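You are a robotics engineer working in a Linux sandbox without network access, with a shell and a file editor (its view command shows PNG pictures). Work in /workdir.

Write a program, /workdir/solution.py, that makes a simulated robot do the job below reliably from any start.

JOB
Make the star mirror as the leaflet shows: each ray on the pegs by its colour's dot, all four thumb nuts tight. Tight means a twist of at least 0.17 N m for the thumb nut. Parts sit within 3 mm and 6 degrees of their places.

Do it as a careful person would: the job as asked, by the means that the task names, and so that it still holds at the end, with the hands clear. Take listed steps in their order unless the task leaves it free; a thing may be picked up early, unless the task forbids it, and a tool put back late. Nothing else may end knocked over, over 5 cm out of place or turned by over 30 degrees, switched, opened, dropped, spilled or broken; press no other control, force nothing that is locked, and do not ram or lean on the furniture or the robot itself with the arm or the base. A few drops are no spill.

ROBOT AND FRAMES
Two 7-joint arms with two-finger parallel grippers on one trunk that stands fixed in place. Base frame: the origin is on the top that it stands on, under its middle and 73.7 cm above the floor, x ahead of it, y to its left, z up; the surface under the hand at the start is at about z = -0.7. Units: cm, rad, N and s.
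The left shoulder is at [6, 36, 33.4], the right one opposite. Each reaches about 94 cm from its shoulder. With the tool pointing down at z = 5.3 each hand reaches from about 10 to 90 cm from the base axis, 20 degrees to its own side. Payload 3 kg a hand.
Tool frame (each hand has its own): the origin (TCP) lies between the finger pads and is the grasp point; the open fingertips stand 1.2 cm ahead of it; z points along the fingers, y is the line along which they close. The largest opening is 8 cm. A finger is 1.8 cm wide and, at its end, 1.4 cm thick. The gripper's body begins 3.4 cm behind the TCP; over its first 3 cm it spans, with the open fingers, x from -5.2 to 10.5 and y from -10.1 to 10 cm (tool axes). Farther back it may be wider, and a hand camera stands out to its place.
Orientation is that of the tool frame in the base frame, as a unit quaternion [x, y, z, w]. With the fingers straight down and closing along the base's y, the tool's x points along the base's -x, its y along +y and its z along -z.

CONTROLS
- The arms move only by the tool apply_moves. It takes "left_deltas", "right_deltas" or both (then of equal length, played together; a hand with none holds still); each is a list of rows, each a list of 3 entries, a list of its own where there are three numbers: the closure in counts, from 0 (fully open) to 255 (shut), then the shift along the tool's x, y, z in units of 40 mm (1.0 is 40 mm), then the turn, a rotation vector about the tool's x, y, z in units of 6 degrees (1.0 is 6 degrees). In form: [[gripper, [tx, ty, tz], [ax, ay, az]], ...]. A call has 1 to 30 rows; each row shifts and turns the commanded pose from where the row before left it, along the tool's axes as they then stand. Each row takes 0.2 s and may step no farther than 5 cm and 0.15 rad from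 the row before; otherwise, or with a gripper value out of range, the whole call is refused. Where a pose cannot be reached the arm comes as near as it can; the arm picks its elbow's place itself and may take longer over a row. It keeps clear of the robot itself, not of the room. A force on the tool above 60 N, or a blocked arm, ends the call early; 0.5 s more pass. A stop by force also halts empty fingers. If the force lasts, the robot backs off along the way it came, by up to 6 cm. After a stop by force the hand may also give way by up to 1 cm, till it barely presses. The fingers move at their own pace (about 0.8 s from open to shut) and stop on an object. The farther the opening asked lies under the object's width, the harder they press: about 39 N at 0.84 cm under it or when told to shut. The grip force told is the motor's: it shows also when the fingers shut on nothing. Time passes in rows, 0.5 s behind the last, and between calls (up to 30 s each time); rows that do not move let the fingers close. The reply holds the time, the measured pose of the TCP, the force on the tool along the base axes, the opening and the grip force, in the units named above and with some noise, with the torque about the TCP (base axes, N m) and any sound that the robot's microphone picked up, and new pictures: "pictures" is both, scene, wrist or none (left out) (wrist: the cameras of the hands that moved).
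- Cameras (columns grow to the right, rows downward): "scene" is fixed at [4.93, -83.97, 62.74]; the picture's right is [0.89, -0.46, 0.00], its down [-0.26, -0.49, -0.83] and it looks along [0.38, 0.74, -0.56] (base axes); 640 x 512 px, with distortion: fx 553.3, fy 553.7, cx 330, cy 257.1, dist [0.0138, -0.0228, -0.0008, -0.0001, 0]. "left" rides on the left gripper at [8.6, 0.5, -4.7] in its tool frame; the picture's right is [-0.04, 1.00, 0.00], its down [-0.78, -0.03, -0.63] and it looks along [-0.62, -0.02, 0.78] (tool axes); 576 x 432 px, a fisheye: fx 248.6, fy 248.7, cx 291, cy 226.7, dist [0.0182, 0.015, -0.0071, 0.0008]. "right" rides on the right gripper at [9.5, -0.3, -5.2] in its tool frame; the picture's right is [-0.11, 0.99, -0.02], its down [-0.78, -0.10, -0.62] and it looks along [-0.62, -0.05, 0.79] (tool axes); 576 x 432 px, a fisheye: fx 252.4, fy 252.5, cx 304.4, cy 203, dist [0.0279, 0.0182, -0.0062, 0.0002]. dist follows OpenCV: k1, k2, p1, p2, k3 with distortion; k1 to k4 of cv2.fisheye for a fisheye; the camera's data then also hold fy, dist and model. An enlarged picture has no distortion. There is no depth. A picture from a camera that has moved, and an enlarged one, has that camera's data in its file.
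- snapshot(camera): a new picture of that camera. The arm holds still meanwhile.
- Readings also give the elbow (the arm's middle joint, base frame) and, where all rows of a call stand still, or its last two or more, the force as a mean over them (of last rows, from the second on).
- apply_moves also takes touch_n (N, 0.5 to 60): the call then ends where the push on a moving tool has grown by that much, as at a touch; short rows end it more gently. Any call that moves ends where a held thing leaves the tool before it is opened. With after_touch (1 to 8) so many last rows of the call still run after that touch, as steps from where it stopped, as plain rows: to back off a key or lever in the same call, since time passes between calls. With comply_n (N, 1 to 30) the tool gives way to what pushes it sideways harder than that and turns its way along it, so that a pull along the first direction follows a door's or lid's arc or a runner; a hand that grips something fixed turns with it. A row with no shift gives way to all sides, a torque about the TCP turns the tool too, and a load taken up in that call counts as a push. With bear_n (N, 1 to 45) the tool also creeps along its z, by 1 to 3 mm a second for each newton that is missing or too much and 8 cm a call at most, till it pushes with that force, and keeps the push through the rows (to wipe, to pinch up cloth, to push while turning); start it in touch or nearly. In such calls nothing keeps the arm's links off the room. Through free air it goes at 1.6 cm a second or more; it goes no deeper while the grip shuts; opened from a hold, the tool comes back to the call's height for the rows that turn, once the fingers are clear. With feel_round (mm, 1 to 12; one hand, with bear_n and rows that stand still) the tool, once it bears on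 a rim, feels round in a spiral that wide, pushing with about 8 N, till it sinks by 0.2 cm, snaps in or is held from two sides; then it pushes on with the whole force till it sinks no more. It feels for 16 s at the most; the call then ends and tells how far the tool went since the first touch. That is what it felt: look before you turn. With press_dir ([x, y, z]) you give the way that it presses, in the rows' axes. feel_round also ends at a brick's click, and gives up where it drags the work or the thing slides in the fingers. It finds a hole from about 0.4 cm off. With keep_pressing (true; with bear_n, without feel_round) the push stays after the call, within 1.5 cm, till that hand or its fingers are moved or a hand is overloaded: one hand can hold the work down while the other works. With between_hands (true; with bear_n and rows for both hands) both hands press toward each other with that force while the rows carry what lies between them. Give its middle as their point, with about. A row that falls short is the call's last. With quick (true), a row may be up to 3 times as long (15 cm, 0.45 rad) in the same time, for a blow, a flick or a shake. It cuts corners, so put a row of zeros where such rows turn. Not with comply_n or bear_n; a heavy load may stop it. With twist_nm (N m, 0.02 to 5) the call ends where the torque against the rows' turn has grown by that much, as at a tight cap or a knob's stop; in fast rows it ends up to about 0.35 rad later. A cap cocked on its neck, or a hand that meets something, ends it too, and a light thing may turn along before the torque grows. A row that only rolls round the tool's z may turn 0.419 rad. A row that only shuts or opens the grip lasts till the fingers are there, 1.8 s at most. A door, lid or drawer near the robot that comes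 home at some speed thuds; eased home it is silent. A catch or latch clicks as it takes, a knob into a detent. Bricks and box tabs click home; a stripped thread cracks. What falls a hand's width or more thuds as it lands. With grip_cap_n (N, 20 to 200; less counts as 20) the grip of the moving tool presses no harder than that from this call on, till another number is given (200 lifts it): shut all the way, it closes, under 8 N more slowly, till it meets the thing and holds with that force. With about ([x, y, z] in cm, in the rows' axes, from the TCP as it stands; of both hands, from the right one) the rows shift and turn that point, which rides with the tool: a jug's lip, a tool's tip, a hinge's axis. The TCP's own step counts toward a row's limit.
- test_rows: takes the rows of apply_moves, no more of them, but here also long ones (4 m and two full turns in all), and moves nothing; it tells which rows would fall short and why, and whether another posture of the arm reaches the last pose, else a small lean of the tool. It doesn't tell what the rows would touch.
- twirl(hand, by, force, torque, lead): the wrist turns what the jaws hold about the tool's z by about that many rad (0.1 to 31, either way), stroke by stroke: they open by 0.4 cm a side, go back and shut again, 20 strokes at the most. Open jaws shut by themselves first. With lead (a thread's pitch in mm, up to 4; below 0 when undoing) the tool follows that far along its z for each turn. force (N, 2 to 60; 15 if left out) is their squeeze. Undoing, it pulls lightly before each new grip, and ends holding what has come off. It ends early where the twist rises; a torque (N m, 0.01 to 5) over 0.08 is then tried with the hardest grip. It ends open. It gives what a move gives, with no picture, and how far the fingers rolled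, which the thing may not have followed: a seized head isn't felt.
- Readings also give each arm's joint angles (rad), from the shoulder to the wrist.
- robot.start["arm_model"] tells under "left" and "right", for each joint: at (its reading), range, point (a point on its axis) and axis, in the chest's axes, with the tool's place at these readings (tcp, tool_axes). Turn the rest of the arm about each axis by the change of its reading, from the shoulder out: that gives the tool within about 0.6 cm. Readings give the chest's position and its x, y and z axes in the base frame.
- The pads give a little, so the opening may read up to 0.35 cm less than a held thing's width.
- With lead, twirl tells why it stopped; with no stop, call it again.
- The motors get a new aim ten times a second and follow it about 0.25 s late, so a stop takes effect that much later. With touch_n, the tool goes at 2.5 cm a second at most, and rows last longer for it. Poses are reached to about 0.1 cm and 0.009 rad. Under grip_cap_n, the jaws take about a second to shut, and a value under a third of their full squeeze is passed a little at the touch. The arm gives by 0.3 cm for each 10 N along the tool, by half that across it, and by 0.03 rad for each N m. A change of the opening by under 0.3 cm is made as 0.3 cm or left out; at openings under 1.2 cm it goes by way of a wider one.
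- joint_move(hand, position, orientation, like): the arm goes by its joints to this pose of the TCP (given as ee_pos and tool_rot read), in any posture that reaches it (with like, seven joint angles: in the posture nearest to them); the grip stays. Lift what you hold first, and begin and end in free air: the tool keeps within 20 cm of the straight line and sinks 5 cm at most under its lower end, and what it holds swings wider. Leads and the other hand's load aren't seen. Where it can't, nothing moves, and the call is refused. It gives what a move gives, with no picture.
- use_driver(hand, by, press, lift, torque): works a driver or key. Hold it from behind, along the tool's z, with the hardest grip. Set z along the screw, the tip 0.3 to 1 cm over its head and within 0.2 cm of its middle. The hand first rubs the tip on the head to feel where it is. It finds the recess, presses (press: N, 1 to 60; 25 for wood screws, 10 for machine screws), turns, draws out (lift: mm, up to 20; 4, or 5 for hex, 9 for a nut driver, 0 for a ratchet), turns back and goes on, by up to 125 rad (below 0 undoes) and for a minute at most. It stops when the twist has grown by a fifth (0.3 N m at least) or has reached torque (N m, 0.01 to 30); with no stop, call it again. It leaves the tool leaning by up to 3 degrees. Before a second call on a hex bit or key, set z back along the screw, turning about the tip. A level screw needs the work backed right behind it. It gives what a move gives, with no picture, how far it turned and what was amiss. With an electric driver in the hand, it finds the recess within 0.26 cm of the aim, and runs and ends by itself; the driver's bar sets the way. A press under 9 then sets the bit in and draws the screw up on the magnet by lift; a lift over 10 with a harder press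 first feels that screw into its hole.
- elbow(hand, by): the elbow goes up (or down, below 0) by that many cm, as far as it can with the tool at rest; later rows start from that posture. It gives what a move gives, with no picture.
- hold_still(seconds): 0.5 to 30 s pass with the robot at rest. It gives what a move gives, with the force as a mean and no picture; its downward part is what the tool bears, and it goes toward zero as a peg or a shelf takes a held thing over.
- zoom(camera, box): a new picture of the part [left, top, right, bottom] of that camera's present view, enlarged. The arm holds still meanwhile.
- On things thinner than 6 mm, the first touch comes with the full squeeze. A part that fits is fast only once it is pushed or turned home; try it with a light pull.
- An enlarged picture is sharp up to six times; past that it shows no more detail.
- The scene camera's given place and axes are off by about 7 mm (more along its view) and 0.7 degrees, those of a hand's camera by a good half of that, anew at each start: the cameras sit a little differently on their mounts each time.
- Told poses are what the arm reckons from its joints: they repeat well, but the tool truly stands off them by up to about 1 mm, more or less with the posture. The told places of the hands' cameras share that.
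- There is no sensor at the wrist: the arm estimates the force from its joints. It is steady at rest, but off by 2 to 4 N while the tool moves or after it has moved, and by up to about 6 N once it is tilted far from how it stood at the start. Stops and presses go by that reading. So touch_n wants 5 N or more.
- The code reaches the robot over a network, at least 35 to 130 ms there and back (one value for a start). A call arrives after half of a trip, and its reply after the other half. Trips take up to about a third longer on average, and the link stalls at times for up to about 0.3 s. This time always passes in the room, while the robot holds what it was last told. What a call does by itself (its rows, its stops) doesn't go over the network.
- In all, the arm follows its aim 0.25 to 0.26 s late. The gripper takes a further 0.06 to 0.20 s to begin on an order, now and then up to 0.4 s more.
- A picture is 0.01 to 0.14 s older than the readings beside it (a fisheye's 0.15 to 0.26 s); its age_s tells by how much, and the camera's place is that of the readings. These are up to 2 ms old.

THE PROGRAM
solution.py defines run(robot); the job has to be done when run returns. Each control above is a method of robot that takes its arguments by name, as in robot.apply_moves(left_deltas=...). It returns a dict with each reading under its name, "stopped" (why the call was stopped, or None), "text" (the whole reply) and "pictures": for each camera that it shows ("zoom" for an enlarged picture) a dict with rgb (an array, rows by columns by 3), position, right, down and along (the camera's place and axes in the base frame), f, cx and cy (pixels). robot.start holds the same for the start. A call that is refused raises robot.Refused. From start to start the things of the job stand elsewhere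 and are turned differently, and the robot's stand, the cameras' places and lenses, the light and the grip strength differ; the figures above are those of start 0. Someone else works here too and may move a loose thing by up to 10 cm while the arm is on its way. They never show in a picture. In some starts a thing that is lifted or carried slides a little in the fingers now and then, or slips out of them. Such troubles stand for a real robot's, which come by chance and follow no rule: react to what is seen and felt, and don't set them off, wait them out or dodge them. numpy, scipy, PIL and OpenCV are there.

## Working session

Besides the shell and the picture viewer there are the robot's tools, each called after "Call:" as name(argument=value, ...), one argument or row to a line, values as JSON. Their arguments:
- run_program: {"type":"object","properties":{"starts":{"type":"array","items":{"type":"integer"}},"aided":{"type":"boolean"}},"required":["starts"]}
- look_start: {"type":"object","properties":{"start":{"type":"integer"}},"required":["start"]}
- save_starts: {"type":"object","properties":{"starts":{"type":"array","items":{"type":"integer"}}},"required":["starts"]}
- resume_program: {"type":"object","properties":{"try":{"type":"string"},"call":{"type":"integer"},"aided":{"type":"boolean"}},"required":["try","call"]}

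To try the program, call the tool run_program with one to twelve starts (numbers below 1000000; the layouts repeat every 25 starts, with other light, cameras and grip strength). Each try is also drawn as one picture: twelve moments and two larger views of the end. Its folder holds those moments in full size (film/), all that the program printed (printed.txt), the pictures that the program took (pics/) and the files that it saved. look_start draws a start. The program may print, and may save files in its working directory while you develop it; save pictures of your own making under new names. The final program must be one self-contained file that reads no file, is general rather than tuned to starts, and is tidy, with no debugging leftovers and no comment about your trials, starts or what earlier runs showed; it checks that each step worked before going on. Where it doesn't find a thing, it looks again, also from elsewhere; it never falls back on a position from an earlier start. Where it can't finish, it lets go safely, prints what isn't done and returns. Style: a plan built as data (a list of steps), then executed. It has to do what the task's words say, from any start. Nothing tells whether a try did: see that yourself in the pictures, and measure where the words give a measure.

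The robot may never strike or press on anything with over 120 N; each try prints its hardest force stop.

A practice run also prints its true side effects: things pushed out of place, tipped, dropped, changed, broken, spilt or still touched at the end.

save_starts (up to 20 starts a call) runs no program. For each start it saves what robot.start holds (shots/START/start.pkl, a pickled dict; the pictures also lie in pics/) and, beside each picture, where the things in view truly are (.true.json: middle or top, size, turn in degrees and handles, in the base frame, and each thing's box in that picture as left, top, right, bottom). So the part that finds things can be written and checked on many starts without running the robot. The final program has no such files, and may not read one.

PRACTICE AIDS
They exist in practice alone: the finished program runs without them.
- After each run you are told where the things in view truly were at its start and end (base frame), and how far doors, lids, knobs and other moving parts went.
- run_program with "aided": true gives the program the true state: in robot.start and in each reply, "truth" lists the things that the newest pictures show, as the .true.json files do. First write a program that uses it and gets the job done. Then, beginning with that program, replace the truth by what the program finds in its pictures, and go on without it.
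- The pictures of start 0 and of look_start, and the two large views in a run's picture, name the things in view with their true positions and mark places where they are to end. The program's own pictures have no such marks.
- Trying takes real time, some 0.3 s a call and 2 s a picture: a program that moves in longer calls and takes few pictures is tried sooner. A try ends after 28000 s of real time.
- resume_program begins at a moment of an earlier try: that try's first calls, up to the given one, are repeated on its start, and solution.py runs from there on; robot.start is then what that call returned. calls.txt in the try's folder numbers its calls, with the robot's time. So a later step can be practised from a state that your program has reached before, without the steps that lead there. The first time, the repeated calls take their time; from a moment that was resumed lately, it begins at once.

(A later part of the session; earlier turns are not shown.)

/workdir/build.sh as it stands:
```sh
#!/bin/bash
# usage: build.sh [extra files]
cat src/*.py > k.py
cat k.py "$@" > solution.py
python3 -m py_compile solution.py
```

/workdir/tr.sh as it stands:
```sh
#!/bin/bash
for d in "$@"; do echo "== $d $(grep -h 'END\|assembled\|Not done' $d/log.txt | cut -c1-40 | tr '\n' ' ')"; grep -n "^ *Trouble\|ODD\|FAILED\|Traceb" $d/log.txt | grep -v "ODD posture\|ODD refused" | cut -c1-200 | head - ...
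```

Call:
run_program(
  starts=[22,42,43,44,47],
)

```text
start 22: the program ran to its end; ended at 1208 s after 978 calls; force stops 0; side effects: none; picture: runs/045_start22/film.png
truly, at the start (base frame, cm): forked ray middle [28.5, 15.6, 1.0], turned 9.0 degrees; forked ray middle [28.9, 7.3, 1.0], turned 176.0 degrees; forked ray middle [26.9, -29.8, 1.0], turned 175.0 degrees; forked ray middle [40.8, -30.1, 1.0], turned 167.0 degrees; forked ray middle [42.7, 15.0, 1.0], turned -6.0 degrees; forked ray middle [40.0, -38.4, 1.0], turned 176.0 degrees; forked ray middle [43.1, 7.1, 1.0], turned 172.0 degrees; forked ray middle [26.6, -38.1, 1.0], turned -179.0 degrees; hanger strap middle [43.6, 24.5, 1.0], turned 79.0 degrees; round mirror middle [20.8, -56.1, 0.0], turned 21.0 degrees; clamp ring middle [40.3, -48.2, 1.1], turned -77.0 degrees; thumb nut middle [12.5, 9.9, -0.2], turned -80.0 degrees; thumb nut middle [17.6, 24.7, -0.2], turned 48.0 degrees; thumb nut middle [33.2, 25.5, 0.7], turned 107.0 degrees; thumb nut middle [38.8, 33.5, -0.2], turned -179.0 degrees; leaflet middle [62.4, -15.9, 11.7], turned -92.0 degrees
truly, at the end (base frame, cm): forked ray middle [26.8, -14.1, 1.1], turned -163.0 degrees; forked ray middle [38.2, -4.2, 1.1], turned 63.0 degrees; forked ray middle [37.1, -19.3, 1.1], turned -73.0 degrees; forked ray middle [30.9, -18.9, 1.1], turned -118.0 degrees; forked ray middle [42.4, -9.0, 1.1], turned 17.0 degrees; forked ray middle [41.9, -15.3, 1.1], turned -27.0 degrees; forked ray middle [32.0, -3.8, 1.1], turned 108.0 degrees; forked ray middle [27.3, -7.9, 1.1], turned 153.0 degrees; hanger strap middle [43.1, -12.2, 1.1], turned -95.0 degrees; round mirror middle [34.5, -11.6, 1.7], turned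 -46.0 degrees; clamp ring middle [34.6, -11.5, 1.6], turned -4.0 degrees; thumb nut middle [38.8, -11.9, 2.5], turned -42.0 degrees; thumb nut middle [34.9, -7.4, 2.5], turned 39.0 degrees; thumb nut middle [34.3, -15.7, 2.5], turned -117.0 degrees; thumb nut middle [30.4, -11.2, 2.5], turned -85.0 degrees

start 42: the program ran to its end; ended at 1293 s after 1019 calls; force stops 0; side effects: none; picture: runs/045_start42/film.png
truly, at the start (base frame, cm): forked ray middle [26.7, 20.7, 1.7], turned -177.0 degrees; forked ray middle [47.5, -21.9, 1.7], turned 3.0 degrees; forked ray middle [40.4, 23.0, 1.7], turned -166.0 degrees; forked ray middle [33.3, -24.0, 1.7], turned -168.0 degrees; forked ray middle [27.4, 12.2, 1.7], turned 15.0 degrees; forked ray middle [41.6, 15.1, 1.7], turned -165.0 degrees; forked ray middle [48.2, -30.5, 1.7], turned 29.0 degrees; forked ray middle [33.9, -31.7, 1.7], turned -164.0 degrees; hanger strap middle [39.0, 32.1, 1.7], turned -81.0 degrees; round mirror middle [37.7, -46.1, 1.5], turned 40.0 degrees; clamp ring middle [49.6, -39.2, 1.8], turned 91.0 degrees; thumb nut middle [29.8, 29.3, 1.4], turned 143.0 degrees; thumb nut middle [25.8, 34.7, 1.4], turned 140.0 degrees; leaflet middle [65.1, -0.4, 13.7], turned -81.0 degrees; eight-sided backboard middle [37.2, -4.7, 2.2], turned -81.0 degrees; mirror kit board middle [37.2, -4.7, 0.8], turned -81.0 degrees
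truly, at the end (base frame, cm): forked ray middle [33.1, 2.3, 1.8], turned 120.0 degrees; forked ray middle [35.0, -12.6, 1.8], turned -105.0 degrees; forked ray middle [44.2, -0.6, 1.8], turned 30.0 degrees; forked ray middle [45.0, -6.8, 1.8], turned -16.0 degrees; forked ray middle [30.1, -8.7, 1.8], turned -151.0 degrees; forked ray middle [39.2, 3.1, 1.8], turned 75.0 degrees; forked ray middle [41.2, -11.7, 1.8], turned -61.0 degrees; forked ray middle [29.3, -2.5, 1.8], turned 164.0 degrees; hanger strap middle [45.6, -3.6, 1.8], turned -82.0 degrees; round mirror middle [37.1, -4.7, 2.4], turned -46.0 degrees; clamp ring middle [37.1, -4.6, 2.2], turned -173.0 degrees; thumb nut middle [41.3, -4.2, 3.1], turned -39.0 degrees; thumb nut middle [33.0, -5.2, 3.1], turned 126.0 degrees; thumb nut middle [37.7, -8.8, 3.2], turned 57.0 degrees; thumb nut middle [36.6, -0.6, 3.1], turned -135.0 degrees

start 43: the program ran to its end; ended at 1093 s after 866 calls; force stops 0; side effects: none; picture: runs/045_start43/film.png
truly, at the start (base frame, cm): forked ray middle [28.5, -6.9, 1.5], turned 5.0 degrees; forked ray middle [28.6, 30.9, 1.5], turned -175.0 degrees; forked ray middle [27.9, -15.5, 1.5], turned -11.0 degrees; forked ray middle [42.6, -7.6, 1.5], turned 172.0 degrees; forked ray middle [43.1, 38.4, 1.5], turned 0.0 degrees; forked ray middle [42.0, -15.1, 1.5], turned -178.0 degrees; forked ray middle [43.4, 30.2, 1.5], turned -168.0 degrees; forked ray middle [28.9, 38.3, 1.5], turned -178.0 degrees; hanger strap middle [43.7, 48.2, 1.5], turned 81.0 degrees; round mirror middle [25.7, -29.5, 1.3], turned 119.0 degrees; clamp ring middle [42.2, -24.5, 1.6], turned 72.0 degrees; thumb nut middle [22.0, 41.1, 1.2], turned -75.0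 degrees; thumb nut middle [18.5, 51.3, 0.3], turned -74.0 degrees; thumb nut middle [30.2, 48.6, 1.2], turned 99.0 degrees; thumb nut middle [31.5, 54.6, 0.7], turned 62.0 degrees; leaflet middle [62.4, 10.0, 13.4], turned -91.0 degrees
truly, at the end (base frame, cm): forked ray middle [27.8, 8.8, 1.6], turned -161.0 degrees; forked ray middle [38.9, 19.1, 1.6], turned 65.0 degrees; forked ray middle [38.4, 3.9, 1.6], turned -70.0 degrees; forked ray middle [32.1, 4.1, 1.6], turned -115.0 degrees; forked ray middle [43.2, 14.5, 1.6], turned 20.0 degrees; forked ray middle [42.9, 8.2, 1.6], turned -25.0 degrees; forked ray middle [32.7, 19.3, 1.6], turned 109.0 degrees; forked ray middle [28.0, 15.0, 1.6], turned 156.0 degrees; hanger strap middle [44.1, 11.2, 1.6], turned -92.0 degrees; round mirror middle [35.5, 11.6, 2.2], turned -18.0 degrees; clamp ring middle [35.5, 11.6, 2.1], turned 87.0 degrees; thumb nut middle [35.4, 7.4, 3.0], turned 35.0 degrees; thumb nut middle [31.3, 11.7, 3.0], turned -126.0 degrees; thumb nut middle [35.7, 15.8, 3.0], turned 128.0 degrees; thumb nut middle [39.7, 11.4, 3.0], turned 38.0 degrees

start 44: the program ran to its end; ended at 1133 s after 935 calls; force stops 0; side effects: none; picture: runs/045_start44/film.png
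truly, at the start (base frame, cm): forked ray middle [31.5, 22.5, 1.2], turned -5.0 degrees; forked ray middle [32.0, 30.1, 1.2], turned 5.0 degrees; forked ray middle [43.2, -22.9, 1.2], turned 172.0 degrees; forked ray middle [45.6, 29.5, 1.2], turned -17.0 degrees; forked ray middle [29.8, -14.0, 1.2], turned 3.0 degrees; forked ray middle [43.5, -15.0, 1.2], turned 171.0 degrees; forked ray middle [29.3, -22.8, 1.2], turned -10.0 degrees; forked ray middle [45.4, 21.1, 1.2], turned -178.0 degrees; hanger strap middle [46.8, 38.6, 1.2], turned 67.0 degrees; round mirror middle [22.3, -36.9, 1.0], turned 43.0 degrees; clamp ring middle [43.1, -31.9, 1.3], turned 98.0 degrees; thumb nut middle [22.0, 34.7, 0.1], turned -60.0 degrees; thumb nut middle [30.7, 48.2, 0.1], turned -145.0 degrees; thumb nut middle [32.4, 38.3, 0.9], turned -6.0 degrees; thumb nut middle [33.2, 42.1, 0.9], turned -136.0 degrees; leaflet middle [64.9, -3.4, 12.3], turned -96.0 degrees
truly, at the end (base frame, cm): forked ray middle [45.2, 6.1, 1.3], turned 18.0 degrees; forked ray middle [34.1, -3.7, 1.3], turned -116.0 degrees; forked ray middle [35.0, 11.1, 1.3], turned 108.0 degrees; forked ray middle [41.1, 10.7, 1.3], turned 64.0 degrees; forked ray middle [30.0, 0.9, 1.3], turned -162.0 degrees; forked ray middle [44.9, 0.0, 1.3], turned -27.0 degrees; forked ray middle [40.2, -4.1, 1.3], turned -71.0 degrees; forked ray middle [30.4, 7.1, 1.3], turned 152.0 degrees; hanger strap middle [46.0, 3.0, 1.3], turned -94.0 degrees; round mirror middle [37.5, 3.6, 1.9], turned -65.0 degrees; clamp ring middle [37.6, 3.6, 1.8], turned 176.0 degrees; thumb nut middle [37.4, -0.6, 2.7], turned -79.0 degrees; thumb nut middle [41.8, 3.2, 2.7], turned -57.0 degrees; thumb nut middle [37.9, 7.6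, 2.6], turned -95.0 degrees; thumb nut middle [33.5, 3.8, 2.7], turned 33.0 degrees

start 47: the program ran to its end; ended at 1287 s after 1027 calls; force stops 0; side effects: none; picture: runs/045_start47/film.png
truly, at the start (base frame, cm): forked ray middle [28.5, 15.6, 1.0], turned 9.0 degrees; forked ray middle [28.9, 7.3, 1.0], turned 176.0 degrees; forked ray middle [26.9, -29.8, 1.0], turned 175.0 degrees; forked ray middle [40.8, -30.1, 1.0], turned 167.0 degrees; forked ray middle [42.7, 15.0, 1.0], turned -6.0 degrees; forked ray middle [40.0, -38.4, 1.0], turned 176.0 degrees; forked ray middle [43.1, 7.1, 1.0], turned 172.0 degrees; forked ray middle [26.6, -38.1, 1.0], turned -179.0 degrees; hanger strap middle [43.6, 24.5, 1.0], turned 79.0 degrees; round mirror middle [20.8, -56.1, 0.0], turned 21.0 degrees; clamp ring middle [40.3, -48.2, 1.1], turned -77.0 degrees; thumb nut middle [12.5, 9.9, -0.2], turned -80.0 degrees; thumb nut middle [17.6, 24.7, -0.2], turned 48.0 degrees; thumb nut middle [33.2, 25.5, 0.7], turned 107.0 degrees; thumb nut middle [38.8, 33.5, -0.2], turned -179.0 degrees; leaflet middle [62.4, -15.9, 11.7], turned -92.0 degrees
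truly, at the end (base frame, cm): forked ray middle [26.8, -14.1, 1.1], turned -162.0 degrees; forked ray middle [38.2, -4.2, 1.1], turned 65.0 degrees; forked ray middle [37.2, -19.2, 1.1], turned -72.0 degrees; forked ray middle [41.9, -15.2, 1.1], turned -27.0 degrees; forked ray middle [42.3, -8.9, 1.1], turned 22.0 degrees; forked ray middle [30.9, -18.8, 1.1], turned -117.0 degrees; forked ray middle [32.0, -3.8, 1.1], turned 109.0 degrees; forked ray middle [27.3, -7.9, 1.1], turned 154.0 degrees; hanger strap middle [43.1, -12.1, 1.1], turned -94.0 degrees; round mirror middle [34.7, -11.4, 1.7], turned -45.0 degrees; clamp ring middle [34.6, -11.5, 1.6], turned -4.0 degrees; thumb nut middle [38.8, -11.8, 2.5], turned -41.0 degrees; thumb nut middle [34.9, -7.3, 2.5], turned 118.0 degrees; thumb nut middle [34.3, -15.7, 2.5], turned -75.0 degrees; thumb nut middle [30.4, -11.2, 2.5], turned 10.0 degrees
```

```bash
cd /workdir && cat > gr.py <<'E'
import sys,re
for d in sys.argv[1:]:
    L=open(d+'/log.txt').read().split('\n'); out=[]; cur=None
    for l in L:
        if l.strip().startswith('insert'): cur=[l.split()[1][1:],l.split('<')[0].split()[-1],0]; out.append(cur); k=len(l)-len(l.lstrip())
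        elif cur and len(l)-len(l.lstrip())<=k: cur=None
        elif cur and l.strip().startswith('board'): cur[2]+=1
    tw=[max(float(x.split('/')[0]) for x in b.split()[1:][-3:]) for a,b in zip(L,L[1:]) if re.search('wrench.*True',a)]
    print(d,len(out),[o for o in out if o[2]>1],tw)
E
r=$(ls runs | tail -1 | cut -c1-3); ./tr.sh runs/${r}*; python3 gr.py runs/${r}*
```

```text
== runs/045_start22 The star mirror is assembled and its fou END 2344.837136745453 1208.3 
== runs/045_start42 The star mirror is assembled and its fou END 2576.1717722415924 1293.2 
409:Trouble: the thumb nut is not seen where it was expected
== runs/045_start43 The star mirror is assembled and its fou END 1929.6738035678864 1092.9 
== runs/045_start44 The star mirror is assembled and its fou END 2302.3909933567047 1133.0 
== runs/045_start47 The star mirror is assembled and its fou END 2687.737174510956 1287.2 
417:Trouble: stopped in row 6 (right hand): the held thing left the tool; the commanded pose is now the measured one
441:Trouble: stopped (right hand): the held thing left the tool; the commanded pose is now the measured one
runs/045_start22 15 [['left', 'strap', 2]] [0.65, 0.64, 0.75, 0.76]
runs/045_start42 15 [['left', 'strap', 2]] [0.7, 0.64, 0.6, 0.63]
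runs/045_start43 15 [['right', 'ring', 2]] [0.63, 0.68, 0.72, 0.84]
runs/045_start44 15 [] [0.46, 0.42, 0.24, 0.41]
runs/045_start47 16 [] [0.4, 0.37, 0.48, 0.34]
```

```bash
cd /workdir && ./build.sh && wc solution.py && sed -n 1,420p solution.py
```

```text
 1658  9554 78711 solution.py
"""Assembles the star mirror: rays, hanger strap, mirror, clamp ring and four thumb nuts.

Lengths are in cm and angles in rad. A pose is a 4 x 4 matrix in the base frame.
"""
import copy
import itertools
from contextlib import suppress
from dataclasses import dataclass, replace
from functools import partial

import cv2
import numpy as np
from scipy import ndimage
from scipy.optimize import least_squares
from scipy.spatial.transform import Rotation

HANDS = ("left", "right")
SIDE = {"left": 1, "right": -1}
UP = np.array([0.0, 0.0, 1.0])
DEG = np.pi / 180


class Trouble(Exception):
    """A step did not work out as planned."""


class Refusal(Trouble):
    """The robot refused a call, and nothing moved."""


# ---------------------------------------------------------------- poses

def spin(axis, angle):
    """Rotation matrices about a coordinate axis (0, 1, 2), for one angle or many."""
    angle = np.asarray(angle, float)
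    i, j = (axis + 1) % 3, (axis + 2) % 3
    out = np.zeros(angle.shape + (3, 3))
    out[..., axis, axis] = 1
    out[..., i, i] = out[..., j, j] = np.cos(angle)
    out[..., j, i] = np.sin(angle)
    out[..., i, j] = -out[..., j, i]
    return out


def pose(place=(0, 0, 0), axes=np.eye(3)):
    out = np.eye(4)
    out[:3, :3], out[:3, 3] = axes, place
    return out


def flat(place, yaw=0.0):
    return pose(place, spin(2, yaw))


def inverse(frame):
    return pose(-frame[:3, :3].T @ frame[:3, 3], frame[:3, :3].T)


def apply(frame, points):
    return np.asarray(points, float) @ frame[:3, :3].T + frame[:3, 3]


def shifted(frame, by):
    return pose(frame[:3, 3] + by, frame[:3, :3])


def nudge(six):
    """The pose made of a shift and a rotation vector."""
    return pose(six[:3], Rotation.from_rotvec(six[3:6]).as_matrix())


def gap(a, b):
    """The shift and rotation vector, in the axes of a, that take a to b."""
    step = inverse(a) @ b
    return np.r_[step[:3, 3], Rotation.from_matrix(step[:3, :3]).as_rotvec()]


def yaw_of(frame):
    return np.arctan2(frame[1, 0], frame[0, 0])


def tilt_of(frame):
    return np.arccos(np.clip(frame[2, 2], -1, 1))


def wrap(angle, period=2 * np.pi):
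    return (angle + period / 2) % period - period / 2


def norm(vectors):
    return np.linalg.norm(vectors, axis=-1)


def unit(vectors):
    return vectors / (norm(vectors)[..., None] + 1e-12)


def polar(radius, angle, z=0.0):
    radius, angle, z = np.broadcast_arrays(radius, angle, z)
    return np.stack([radius * np.cos(angle), radius * np.sin(angle), z], -1)


def pointing_down(place, yaw=0.0, lean=0.0):
    """A tool pose. At yaw 0 the camera is on the robot's side; a lean over 0 raises the camera."""
    return pose(place, spin(2, yaw) @ spin(1, np.pi + lean))


# ---------------------------------------------------------------- the arms' geometry

# Balls that cover an arm: link (7 is the tool), place in that link's frame, radius.
BALLS = np.array(
    [(0, 0, y, 0, 6.0) for y in (-7, 0, 7)]
    + [(0, 0, y, -8, 6.0) for y in (-4, 4)]
    + [(1, 0, y, z, 6.0) for y, z in ((-4, 8), (4, 8), (0, 15), (0, 22))]
    + [(3, 0, y, 0, 5.8) for y in (-5.5, 5.5)]
    + [(3, -8.25, 0, z, 5.8) for z in (6, 13, 19)]
    + [(4, 0, y, z, r) for s in (-1, 1) for y, z, r in ((7 * s, -13, 3.5), (9 * s, -7, 3.5), (7 * s, 0, 5.2))]
    + [(5, 0, 0, 0, 5.0)]
    + [(5, -8.8, 0, z, 4.7) for z in (-3.5, 2, 7)]
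    + [(7, 0, y, -5.8, 2.4) for y in np.linspace(-8, 8, 7)]
    + [(7, 0, y, -9.0, 3.1) for y in np.linspace(-7.4, 7.4, 5)]
    + [(7, -4.8, y, z, 0.5) for y in (-1.8, 0, 1.8) for z in (-4.8, -8.2)]
    + [(7, -3.1, 0, -6.5, 2.2), (7, 5, 0, -8.5, 2.0), (7, 9.8, 0, -6.0, 2.3)])
# Wider balls that the robot keeps off its own bases: on the palm, the hand's two ends and the camera.
GUARDS = np.array([(7, 0, 0, -5.8, 7.3), (7, 0, 8, -5.8, 4.3), (7, 0, -8, -5.8, 4.3), (7, 9.8, 0, -6.9, 3.2)])
LINK, PLACE = np.r_[BALLS, GUARDS][:, 0].astype(int), np.r_[BALLS, GUARDS][:, 1:4]
RADIUS, BERTH = np.r_[BALLS, 0 * GUARDS][:, 4], np.r_[0 * BALLS, GUARDS][:, 4]


class Arm:
    """Kinematics of one arm; the left one's joints count mirrored."""

    def __init__(self, model, chest):
        point, axis = np.array(model["point"]), np.array(model["axis"])
        self.shoulder = point[0] + chest
        self.sign = np.where(np.arange(7) % 2, 1, np.sign(axis[0, 2]))
        self.low, self.high = np.array(model["range"]).T
        crank = norm(point[3] - point[2])
        self.upper = np.array([crank, 0, norm(point[2] - point[1])])
        self.fore = np.array([-crank, 0, abs((point[4] - point[3]) @ axis[4])])
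        hand = np.array(model["tcp"]) - point[5]
        self.hand = np.array([-norm(np.cross(hand, axis[6])), 0, abs(hand @ axis[6])])

    def links(self, joints):
        """Axes and origins of the seven links and the tool, for rows of joint angles."""
        joints = np.atleast_2d(joints) * self.sign
        axes, origin, out = np.eye(3), np.tile(self.shoulder, (len(joints), 1)), []
        for k in range(7):
            if k in (3, 4):
                origin = origin + axes @ (self.upper if k == 3 else self.fore)
            axes = axes @ spin(1 if k % 2 else 2, joints[:, k])
            out.append((axes, origin))
        out.append((axes, origin + out[5][0] @ self.hand))
        return np.stack([a for a, _ in out], 1), np.stack([o for _, o in out], 1)

    def tool(self, joints):
        axes, origins = self.links(joints)
        return pose(origins[0, 7], axes[0, 7])

    def balls(self, joints):
        axes, origins = self.links(joints)
        return np.einsum("nbij,bj->nbi", axes[:, LINK], PLACE) + origins[:, LINK]

    def slack(self, joints):
        """How far each joint is from the nearer end of its range."""
        return np.minimum(joints - self.low, self.high - joints)

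    def postures(self, tool, step=0.04):
        """The joint angles that reach a tool pose, sampled along the last joint."""
        q7 = np.arange(self.low[6], self.high[6], step) * self.sign[6]
        axes6 = tool[:3, :3] @ spin(2, -q7)
        back = self.shoulder - tool[:3, 3] + axes6 @ self.hand
        a, b = norm(self.upper), norm(self.fore)
        bend = (norm(back) ** 2 - a * a - b * b) / (2 * a * b)
        q4 = np.arccos(np.clip(bend, -1, 1)) + np.arcsin(self.upper[0] / a) - np.arcsin(self.fore[0] / b)
        v = -(spin(1, -q4) @ self.upper + self.fore)
        u = np.einsum("nij,ni->nj", axes6, back)
        sine = -u[:, 1] / v[:, 0]
        real = (np.abs(bend) < 1) & (np.abs(sine) < 1)
        q7, q4, axes6, u, v, sine = (x[real] for x in (q7, q4, axes6, u, v, sine))
        found = []
        for q5 in (np.arcsin(sine), wrap(np.pi - np.arcsin(sine))):
            q6 = np.arctan2(v[:, 0] * np.cos(q5), v[:, 2]) - np.arctan2(u[:, 0], u[:, 2])
            q6 = wrap(q6 - 1) + 1
            m = axes6 @ spin(1, -q6) @ spin(2, -q5) @ spin(1, -q4)
            for s in (1, -1):
                q1 = np.arctan2(s * m[:, 1, 2], s * m[:, 0, 2])
                q3 = np.arctan2(s * m[:, 2, 1], -s * m[:, 2, 0])
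                q2 = s * np.arccos(np.clip(m[:, 2, 2], -1, 1))
                found.append(np.stack([q1, q2, q3, q4, q5, q6, q7], 1) * self.sign)
        found = np.concatenate(found)
        return found[self.slack(found).min(1) > 0]

    def follow(self, joints, places, axes):
        """Moves each posture as little as possible onto a tool pose; also tells which got there."""
        joints = np.array(np.atleast_2d(joints), float)
        for _ in range(7):
            link_axes, origins = self.links(joints)
            turn = Rotation.from_matrix(axes @ link_axes[:, 7].transpose(0, 2, 1)).as_rotvec()
            miss = np.c_[(places - origins[:, 7]) / 40, turn]
            about = link_axes[:, np.arange(7), :, [2, 1, 2, 1, 2, 1, 2]].transpose(1, 0, 2) * self.sign[:, None]
            rates = np.concatenate([np.cross(about, origins[:, 7:] - origins[:, :7]) / 40, about], 2)
            square = rates.transpose(0, 2, 1) @ rates + 1e-4 * np.eye(6)
            step = (rates @ np.linalg.solve(square, miss[..., None]))[..., 0]
            joints += step / np.maximum(1, np.abs(step).max(1, keepdims=True) / 0.4)
        return joints, norm(miss) < 2e-3


# ---------------------------------------------------------------- moving

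TIP = 1.2           # from the TCP to the fingertips
FINGER_WIDTH, FINGER_DEPTH = 1.8, 1.4
TABLE = -0.7        # about where the table top is
TOUCH = 6           # N; the push that counts as a touch
STILL = [0.0, 0.0, 0.0]
LOOKOUTS = np.array([(27, 34, 43), (40, 29, 33), (27, 25, 43)])     # for the left hand, the best first
LOOKOUT_SHIFTS = ((0, 0, 0), (5, -13, -6), (2, 3, -10))


class Body:
    """Moves both arms and keeps them clear of each other and of the room."""

    def __init__(self, robot):
        self.robot = robot
        self.now = dict(robot.start)
        chest = np.array(self.now["chest position"])
        self.arms = {hand: Arm(self.now["arm_model"][hand], chest) for hand in HANDS}
        self.aim = {hand: self.tool(hand) for hand in HANDS}
        self.closure = dict.fromkeys(HANDS, 0)
        self.load = {hand: np.zeros((0, 3)) for hand in HANDS}
        self.room = None        # the backboard's pose, which tells where the mat, leaflet and walls are
        self.clutter = []       # the centre, radius and top of each loose part
        self.rested = True
        self.random = np.random.default_rng(0)

    def call(self, name, **arguments):
        try:
            reply = getattr(self.robot, name)(**arguments)
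        except self.robot.Refused as refusal:
            raise Refusal(str(refusal)) from refusal
        self.now.update(reply)
        self.rested = name in ("hold_still", "snapshot", "zoom")
        return reply

    def tool(self, hand):
        return pose(self.now[hand + "_ee_pos"], Rotation.from_quat(self.now[hand + "_tool_rot"]).as_matrix())

    def joints(self, hand):
        return np.array(self.now[hand + "_joint angles"])

    def width(self, hand):
        return self.now[hand + "_width"]

    def twist(self, hand):
        return self.now[hand + "_moment"][2]

    def clearance(self, hand, joints):
        """The room that each posture leaves beyond the safety margins; below 0 is too close."""
        other = HANDS[hand == "left"]
        balls = self.arms[hand].balls(joints)
        outer, upper = LINK >= 4, LINK <= 1

        def outside(*distances):
            return norm(np.maximum(np.stack(distances, -1), 0))

        def from_post(centre, radius, top):
            return outside(norm(balls[..., :2] - centre[:2]) - radius, balls[..., 2] - top)

        def from_base(shoulder):
            column = from_post(shoulder, 0, shoulder[2]) - 8.6 - BERTH
            return np.minimum(column, from_post(shoulder - (7, 0, 0), 0, 4) - 12.5)

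        def from_balls(mine, centres, radii):
            return (norm(mine[:, :, None] - centres[:, None]) - radii).min(2)

        own = np.where(upper, np.inf, from_base(self.arms[hand].shoulder))
        own[:, outer] = np.minimum(own[:, outer], from_balls(balls[:, outer], balls[:, upper], RADIUS[upper] + 5))
        x, y, z = np.moveaxis(balls, -1, 0)
        shelf, mast = np.minimum(76, 91 - x / 2) - z, np.hypot(x + 0.18 * (z - 10), y) - 4
        foot = np.minimum(from_post((0, 0), 5.7, 5), outside(x - 7, np.abs(y) - 3.2, z - 11)) - 0.8
        gaps = [own, shelf, mast, foot, from_base(self.arms[other].shoulder),
                from_balls(balls, self.arms[other].balls(self.joints(other)), RADIUS + 4),
                norm(balls - self.tool(other)[:3, 3]) - 9]
        if self.room is None:
            leftmost = (self.arms["left"].balls(self.joints("left"))[0, :, 1] + RADIUS).max()
            gaps += [leftmost + 3 - y, outside(x + 4, 46 - y)]      # a wall may stand close by the left arm
        else:
            x, y, z = np.moveaxis(apply(inverse(self.room), balls), -1, 0)
            centre = self.room[:3, 3]
            leaflet = np.maximum.reduce([0.82 * (15.5 - x) + 0.57 * (z + 1.5), np.abs(y) - 29, z - 30])
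            mat = outside(np.abs(x) - 16.5, np.abs(y) - 43.5, z - 0.2)
            posts = self.clutter + [(centre, 14.5, centre[2] + 0.6), (centre, 9.6, centre[2] + 1.0)]
            posts += [(stud, 1.4, centre[2] + 2.6) for stud in apply(self.room, polar(STUD_CIRCLE, STUD_ANGLES))]
            ground = np.minimum.reduce([z + 1.9, mat] + [from_post(*post) for post in posts])
            walls = np.where(LINK > 0, np.minimum(34 - x, 58 - y), np.inf)
            gaps += [leaflet, walls, RADIUS + 3 * (ground - RADIUS)]
        return (np.minimum.reduce(gaps) - RADIUS).min(1)

    def stances(self, hand, way, count=4):
        """Good postures for the first pose of a way, from which the arm can follow all of it.

        Returns (cost, joints) pairs, the best first.
        """
        arm = self.arms[hand]
        first = arm.postures(way[0])
        first = first[(arm.slack(first).min(1) > 0.04) & (np.abs(first[:, [0, 2]]).max(1) < 2.3)]
        first = first[::len(first) // 90 + 1]
        joints, room, slack = first, np.full(len(first), np.inf), np.full(first.shape, np.inf)
        for tool in way:
            if not len(first):
                return []
            joints, reached = arm.follow(joints, tool[:3, 3], tool[:3, :3])
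            room, slack = np.minimum(room, self.clearance(hand, joints)), np.minimum(slack, arm.slack(joints))
            keep = reached & (room > 0) & (slack.min(1) > 0.04) & (joints[:, 3] > 0.75)
            first, joints, room, slack = first[keep], joints[keep], room[keep], slack[keep]
        cost = (np.interp(room, (0, 0.5, 3), (8, 2.5, 0)) + 6 * np.maximum(0, 0.3 - slack).sum(1) + first[:, 2] ** 2
                + 0.4 * first[:, 4] ** 2 + 3 * np.maximum(0, 1.3 - first[:, 3])
                + 0.1 * np.abs(first - self.joints(hand)).sum(1))
        best = []
        for k in np.argsort(cost):
            if len(best) < count and all(np.abs(first[k] - taken).max() > 0.3 for _, taken in best):
                best.append((cost[k], first[k]))
        return best

    def effort(self, hand, way):
        stances = self.stances(hand, way, 1)
        return stances[0][0] if stances else np.inf

    def easiest(self, hand, ways):
        return min(ways, key=lambda way: self.effort(hand, way))

    def tip_corners(self, hand):
        reach = self.width(hand) / 2 + FINGER_DEPTH
        return np.array([(x * FINGER_WIDTH / 2, y * reach, TIP) for x in (-1, 1) for y in (-1, 1)])

    def fingertips(self, hand):
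        return apply(self.tool(hand), self.tip_corners(hand))

    def lowest(self, hand, joints):
        """The height of the lowest point of the fingers and of what they hold."""
        axes, origins = self.arms[hand].links(joints)
        return origins[:, 7, 2] + (axes[:, 7, 2] @ np.vstack([self.tip_corners(hand), self.load[hand]]).T).min(1)

    def passable(self, hand, start, end, floor, ceiling, room):
        """Whether an even move of the joints keeps clear, within a band of heights, and near a straight line."""
        between = np.linspace(start, end, int(np.abs(end - start).max() / 0.06) + 2)
        low, places = self.lowest(hand, between), self.arms[hand].links(between)[1][:, 7]
        direct = norm(places - np.linspace(places[0], places[-1], len(places))).max() < 17
        return (direct and max(floor, min(low[0], low[-1]) - 3) <= low.min() and low.max() <= ceiling
                and self.clearance(hand, between).min() >= room)

    def route(self, hand, end, tries):
        """A few postures that lead to the given one through free air, or None.

        Paths grow at random from both ends until two of them can be joined.
        """
        arm, ends = self.arms[hand], np.array([self.joints(hand), end])
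        heights = self.lowest(hand, ends)
        floor = min(heights.min() - 0.5, TABLE + (5.5 if self.room is not None else 30))
        room = min(0, self.clearance(hand, ends).min() - 0.1)
        box = np.maximum(ends.min(0) - 0.7, arm.low + 0.05), np.minimum(ends.max(0) + 0.7, arm.high - 0.05)
        trees = [[ends[0]]], [[ends[1]]]

        def free(a, b):
            return self.passable(hand, a, b, floor, heights.max() + 4 + k / 20, room)

        def nearest(tree, joints):
            return tree[np.argmin(norm([path[-1] for path in tree] - joints))]

        for k in range(tries):
            grown, other = trees[k % 2], trees[1 - k % 2]
            if k:
                lure = self.random.uniform(*box)
                path = nearest(grown, lure)
                joints = path[-1] + self.random.uniform(0.2, 1) * unit(lure - path[-1])
                if arm.slack(joints).min() < 0.04 or not free(path[-1], joints):
                    continue
                grown.append(path + [joints])
            path = nearest(other, grown[-1][-1])
            if free(grown[-1][-1], path[-1]):
                way, kept = (grown[-1] + path[::-1])[::(-1) ** k], []
                while len(way) > 1:
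                    way = way[max([1] + [j for j in range(2, len(way)) if free(way[0], way[j])]):]
                    kept.append(way[0])
                return kept
        return None

    def swing(self, hand, joints, halvings=4):
        """Moves the joints evenly to a posture; in shorter stretches, if the robot finds no way at once."""
        tool = self.arms[hand].tool(joints)
        try:
            reply = self.call("joint_move", hand=hand, position=tool[:3, 3].tolist(), like=joints.tolist(),
                              orientation=Rotation.from_matrix(tool[:3, :3]).as_quat().tolist())
        except Refusal:
            if not halvings:
                raise
            for end in ((self.joints(hand) + joints) / 2, joints):
                self.swing(hand, end, halvings - 1)
            return
        self.aim[hand] = self.tool(hand) if reply["stopped"] else tool
        if reply["stopped"]:
            raise Trouble(reply["stopped"])

    def travel(self, hand, way, *other_ways):
        """Takes the hand to the first pose of a way, or else of another, in a posture that suits the rest of it."""
        stances = [stance for option in (way, *other_ways) for stance in self.stances(hand, option)]
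        for tries, (_, end) in itertools.product((300, 1500), stances):
            route = self.route(hand, end, tries)
            try:
                for joints in route or []:
                    self.swing(hand, joints)
            except Refusal:
                continue
            if route:
                return
        raise Trouble(f"the {hand} arm finds no clear way to {np.round(way[0][:3, 3])}")

    def rows(self, hand, goal, step):
        start = self.aim[hand]
        whole = gap(start, goal)
```

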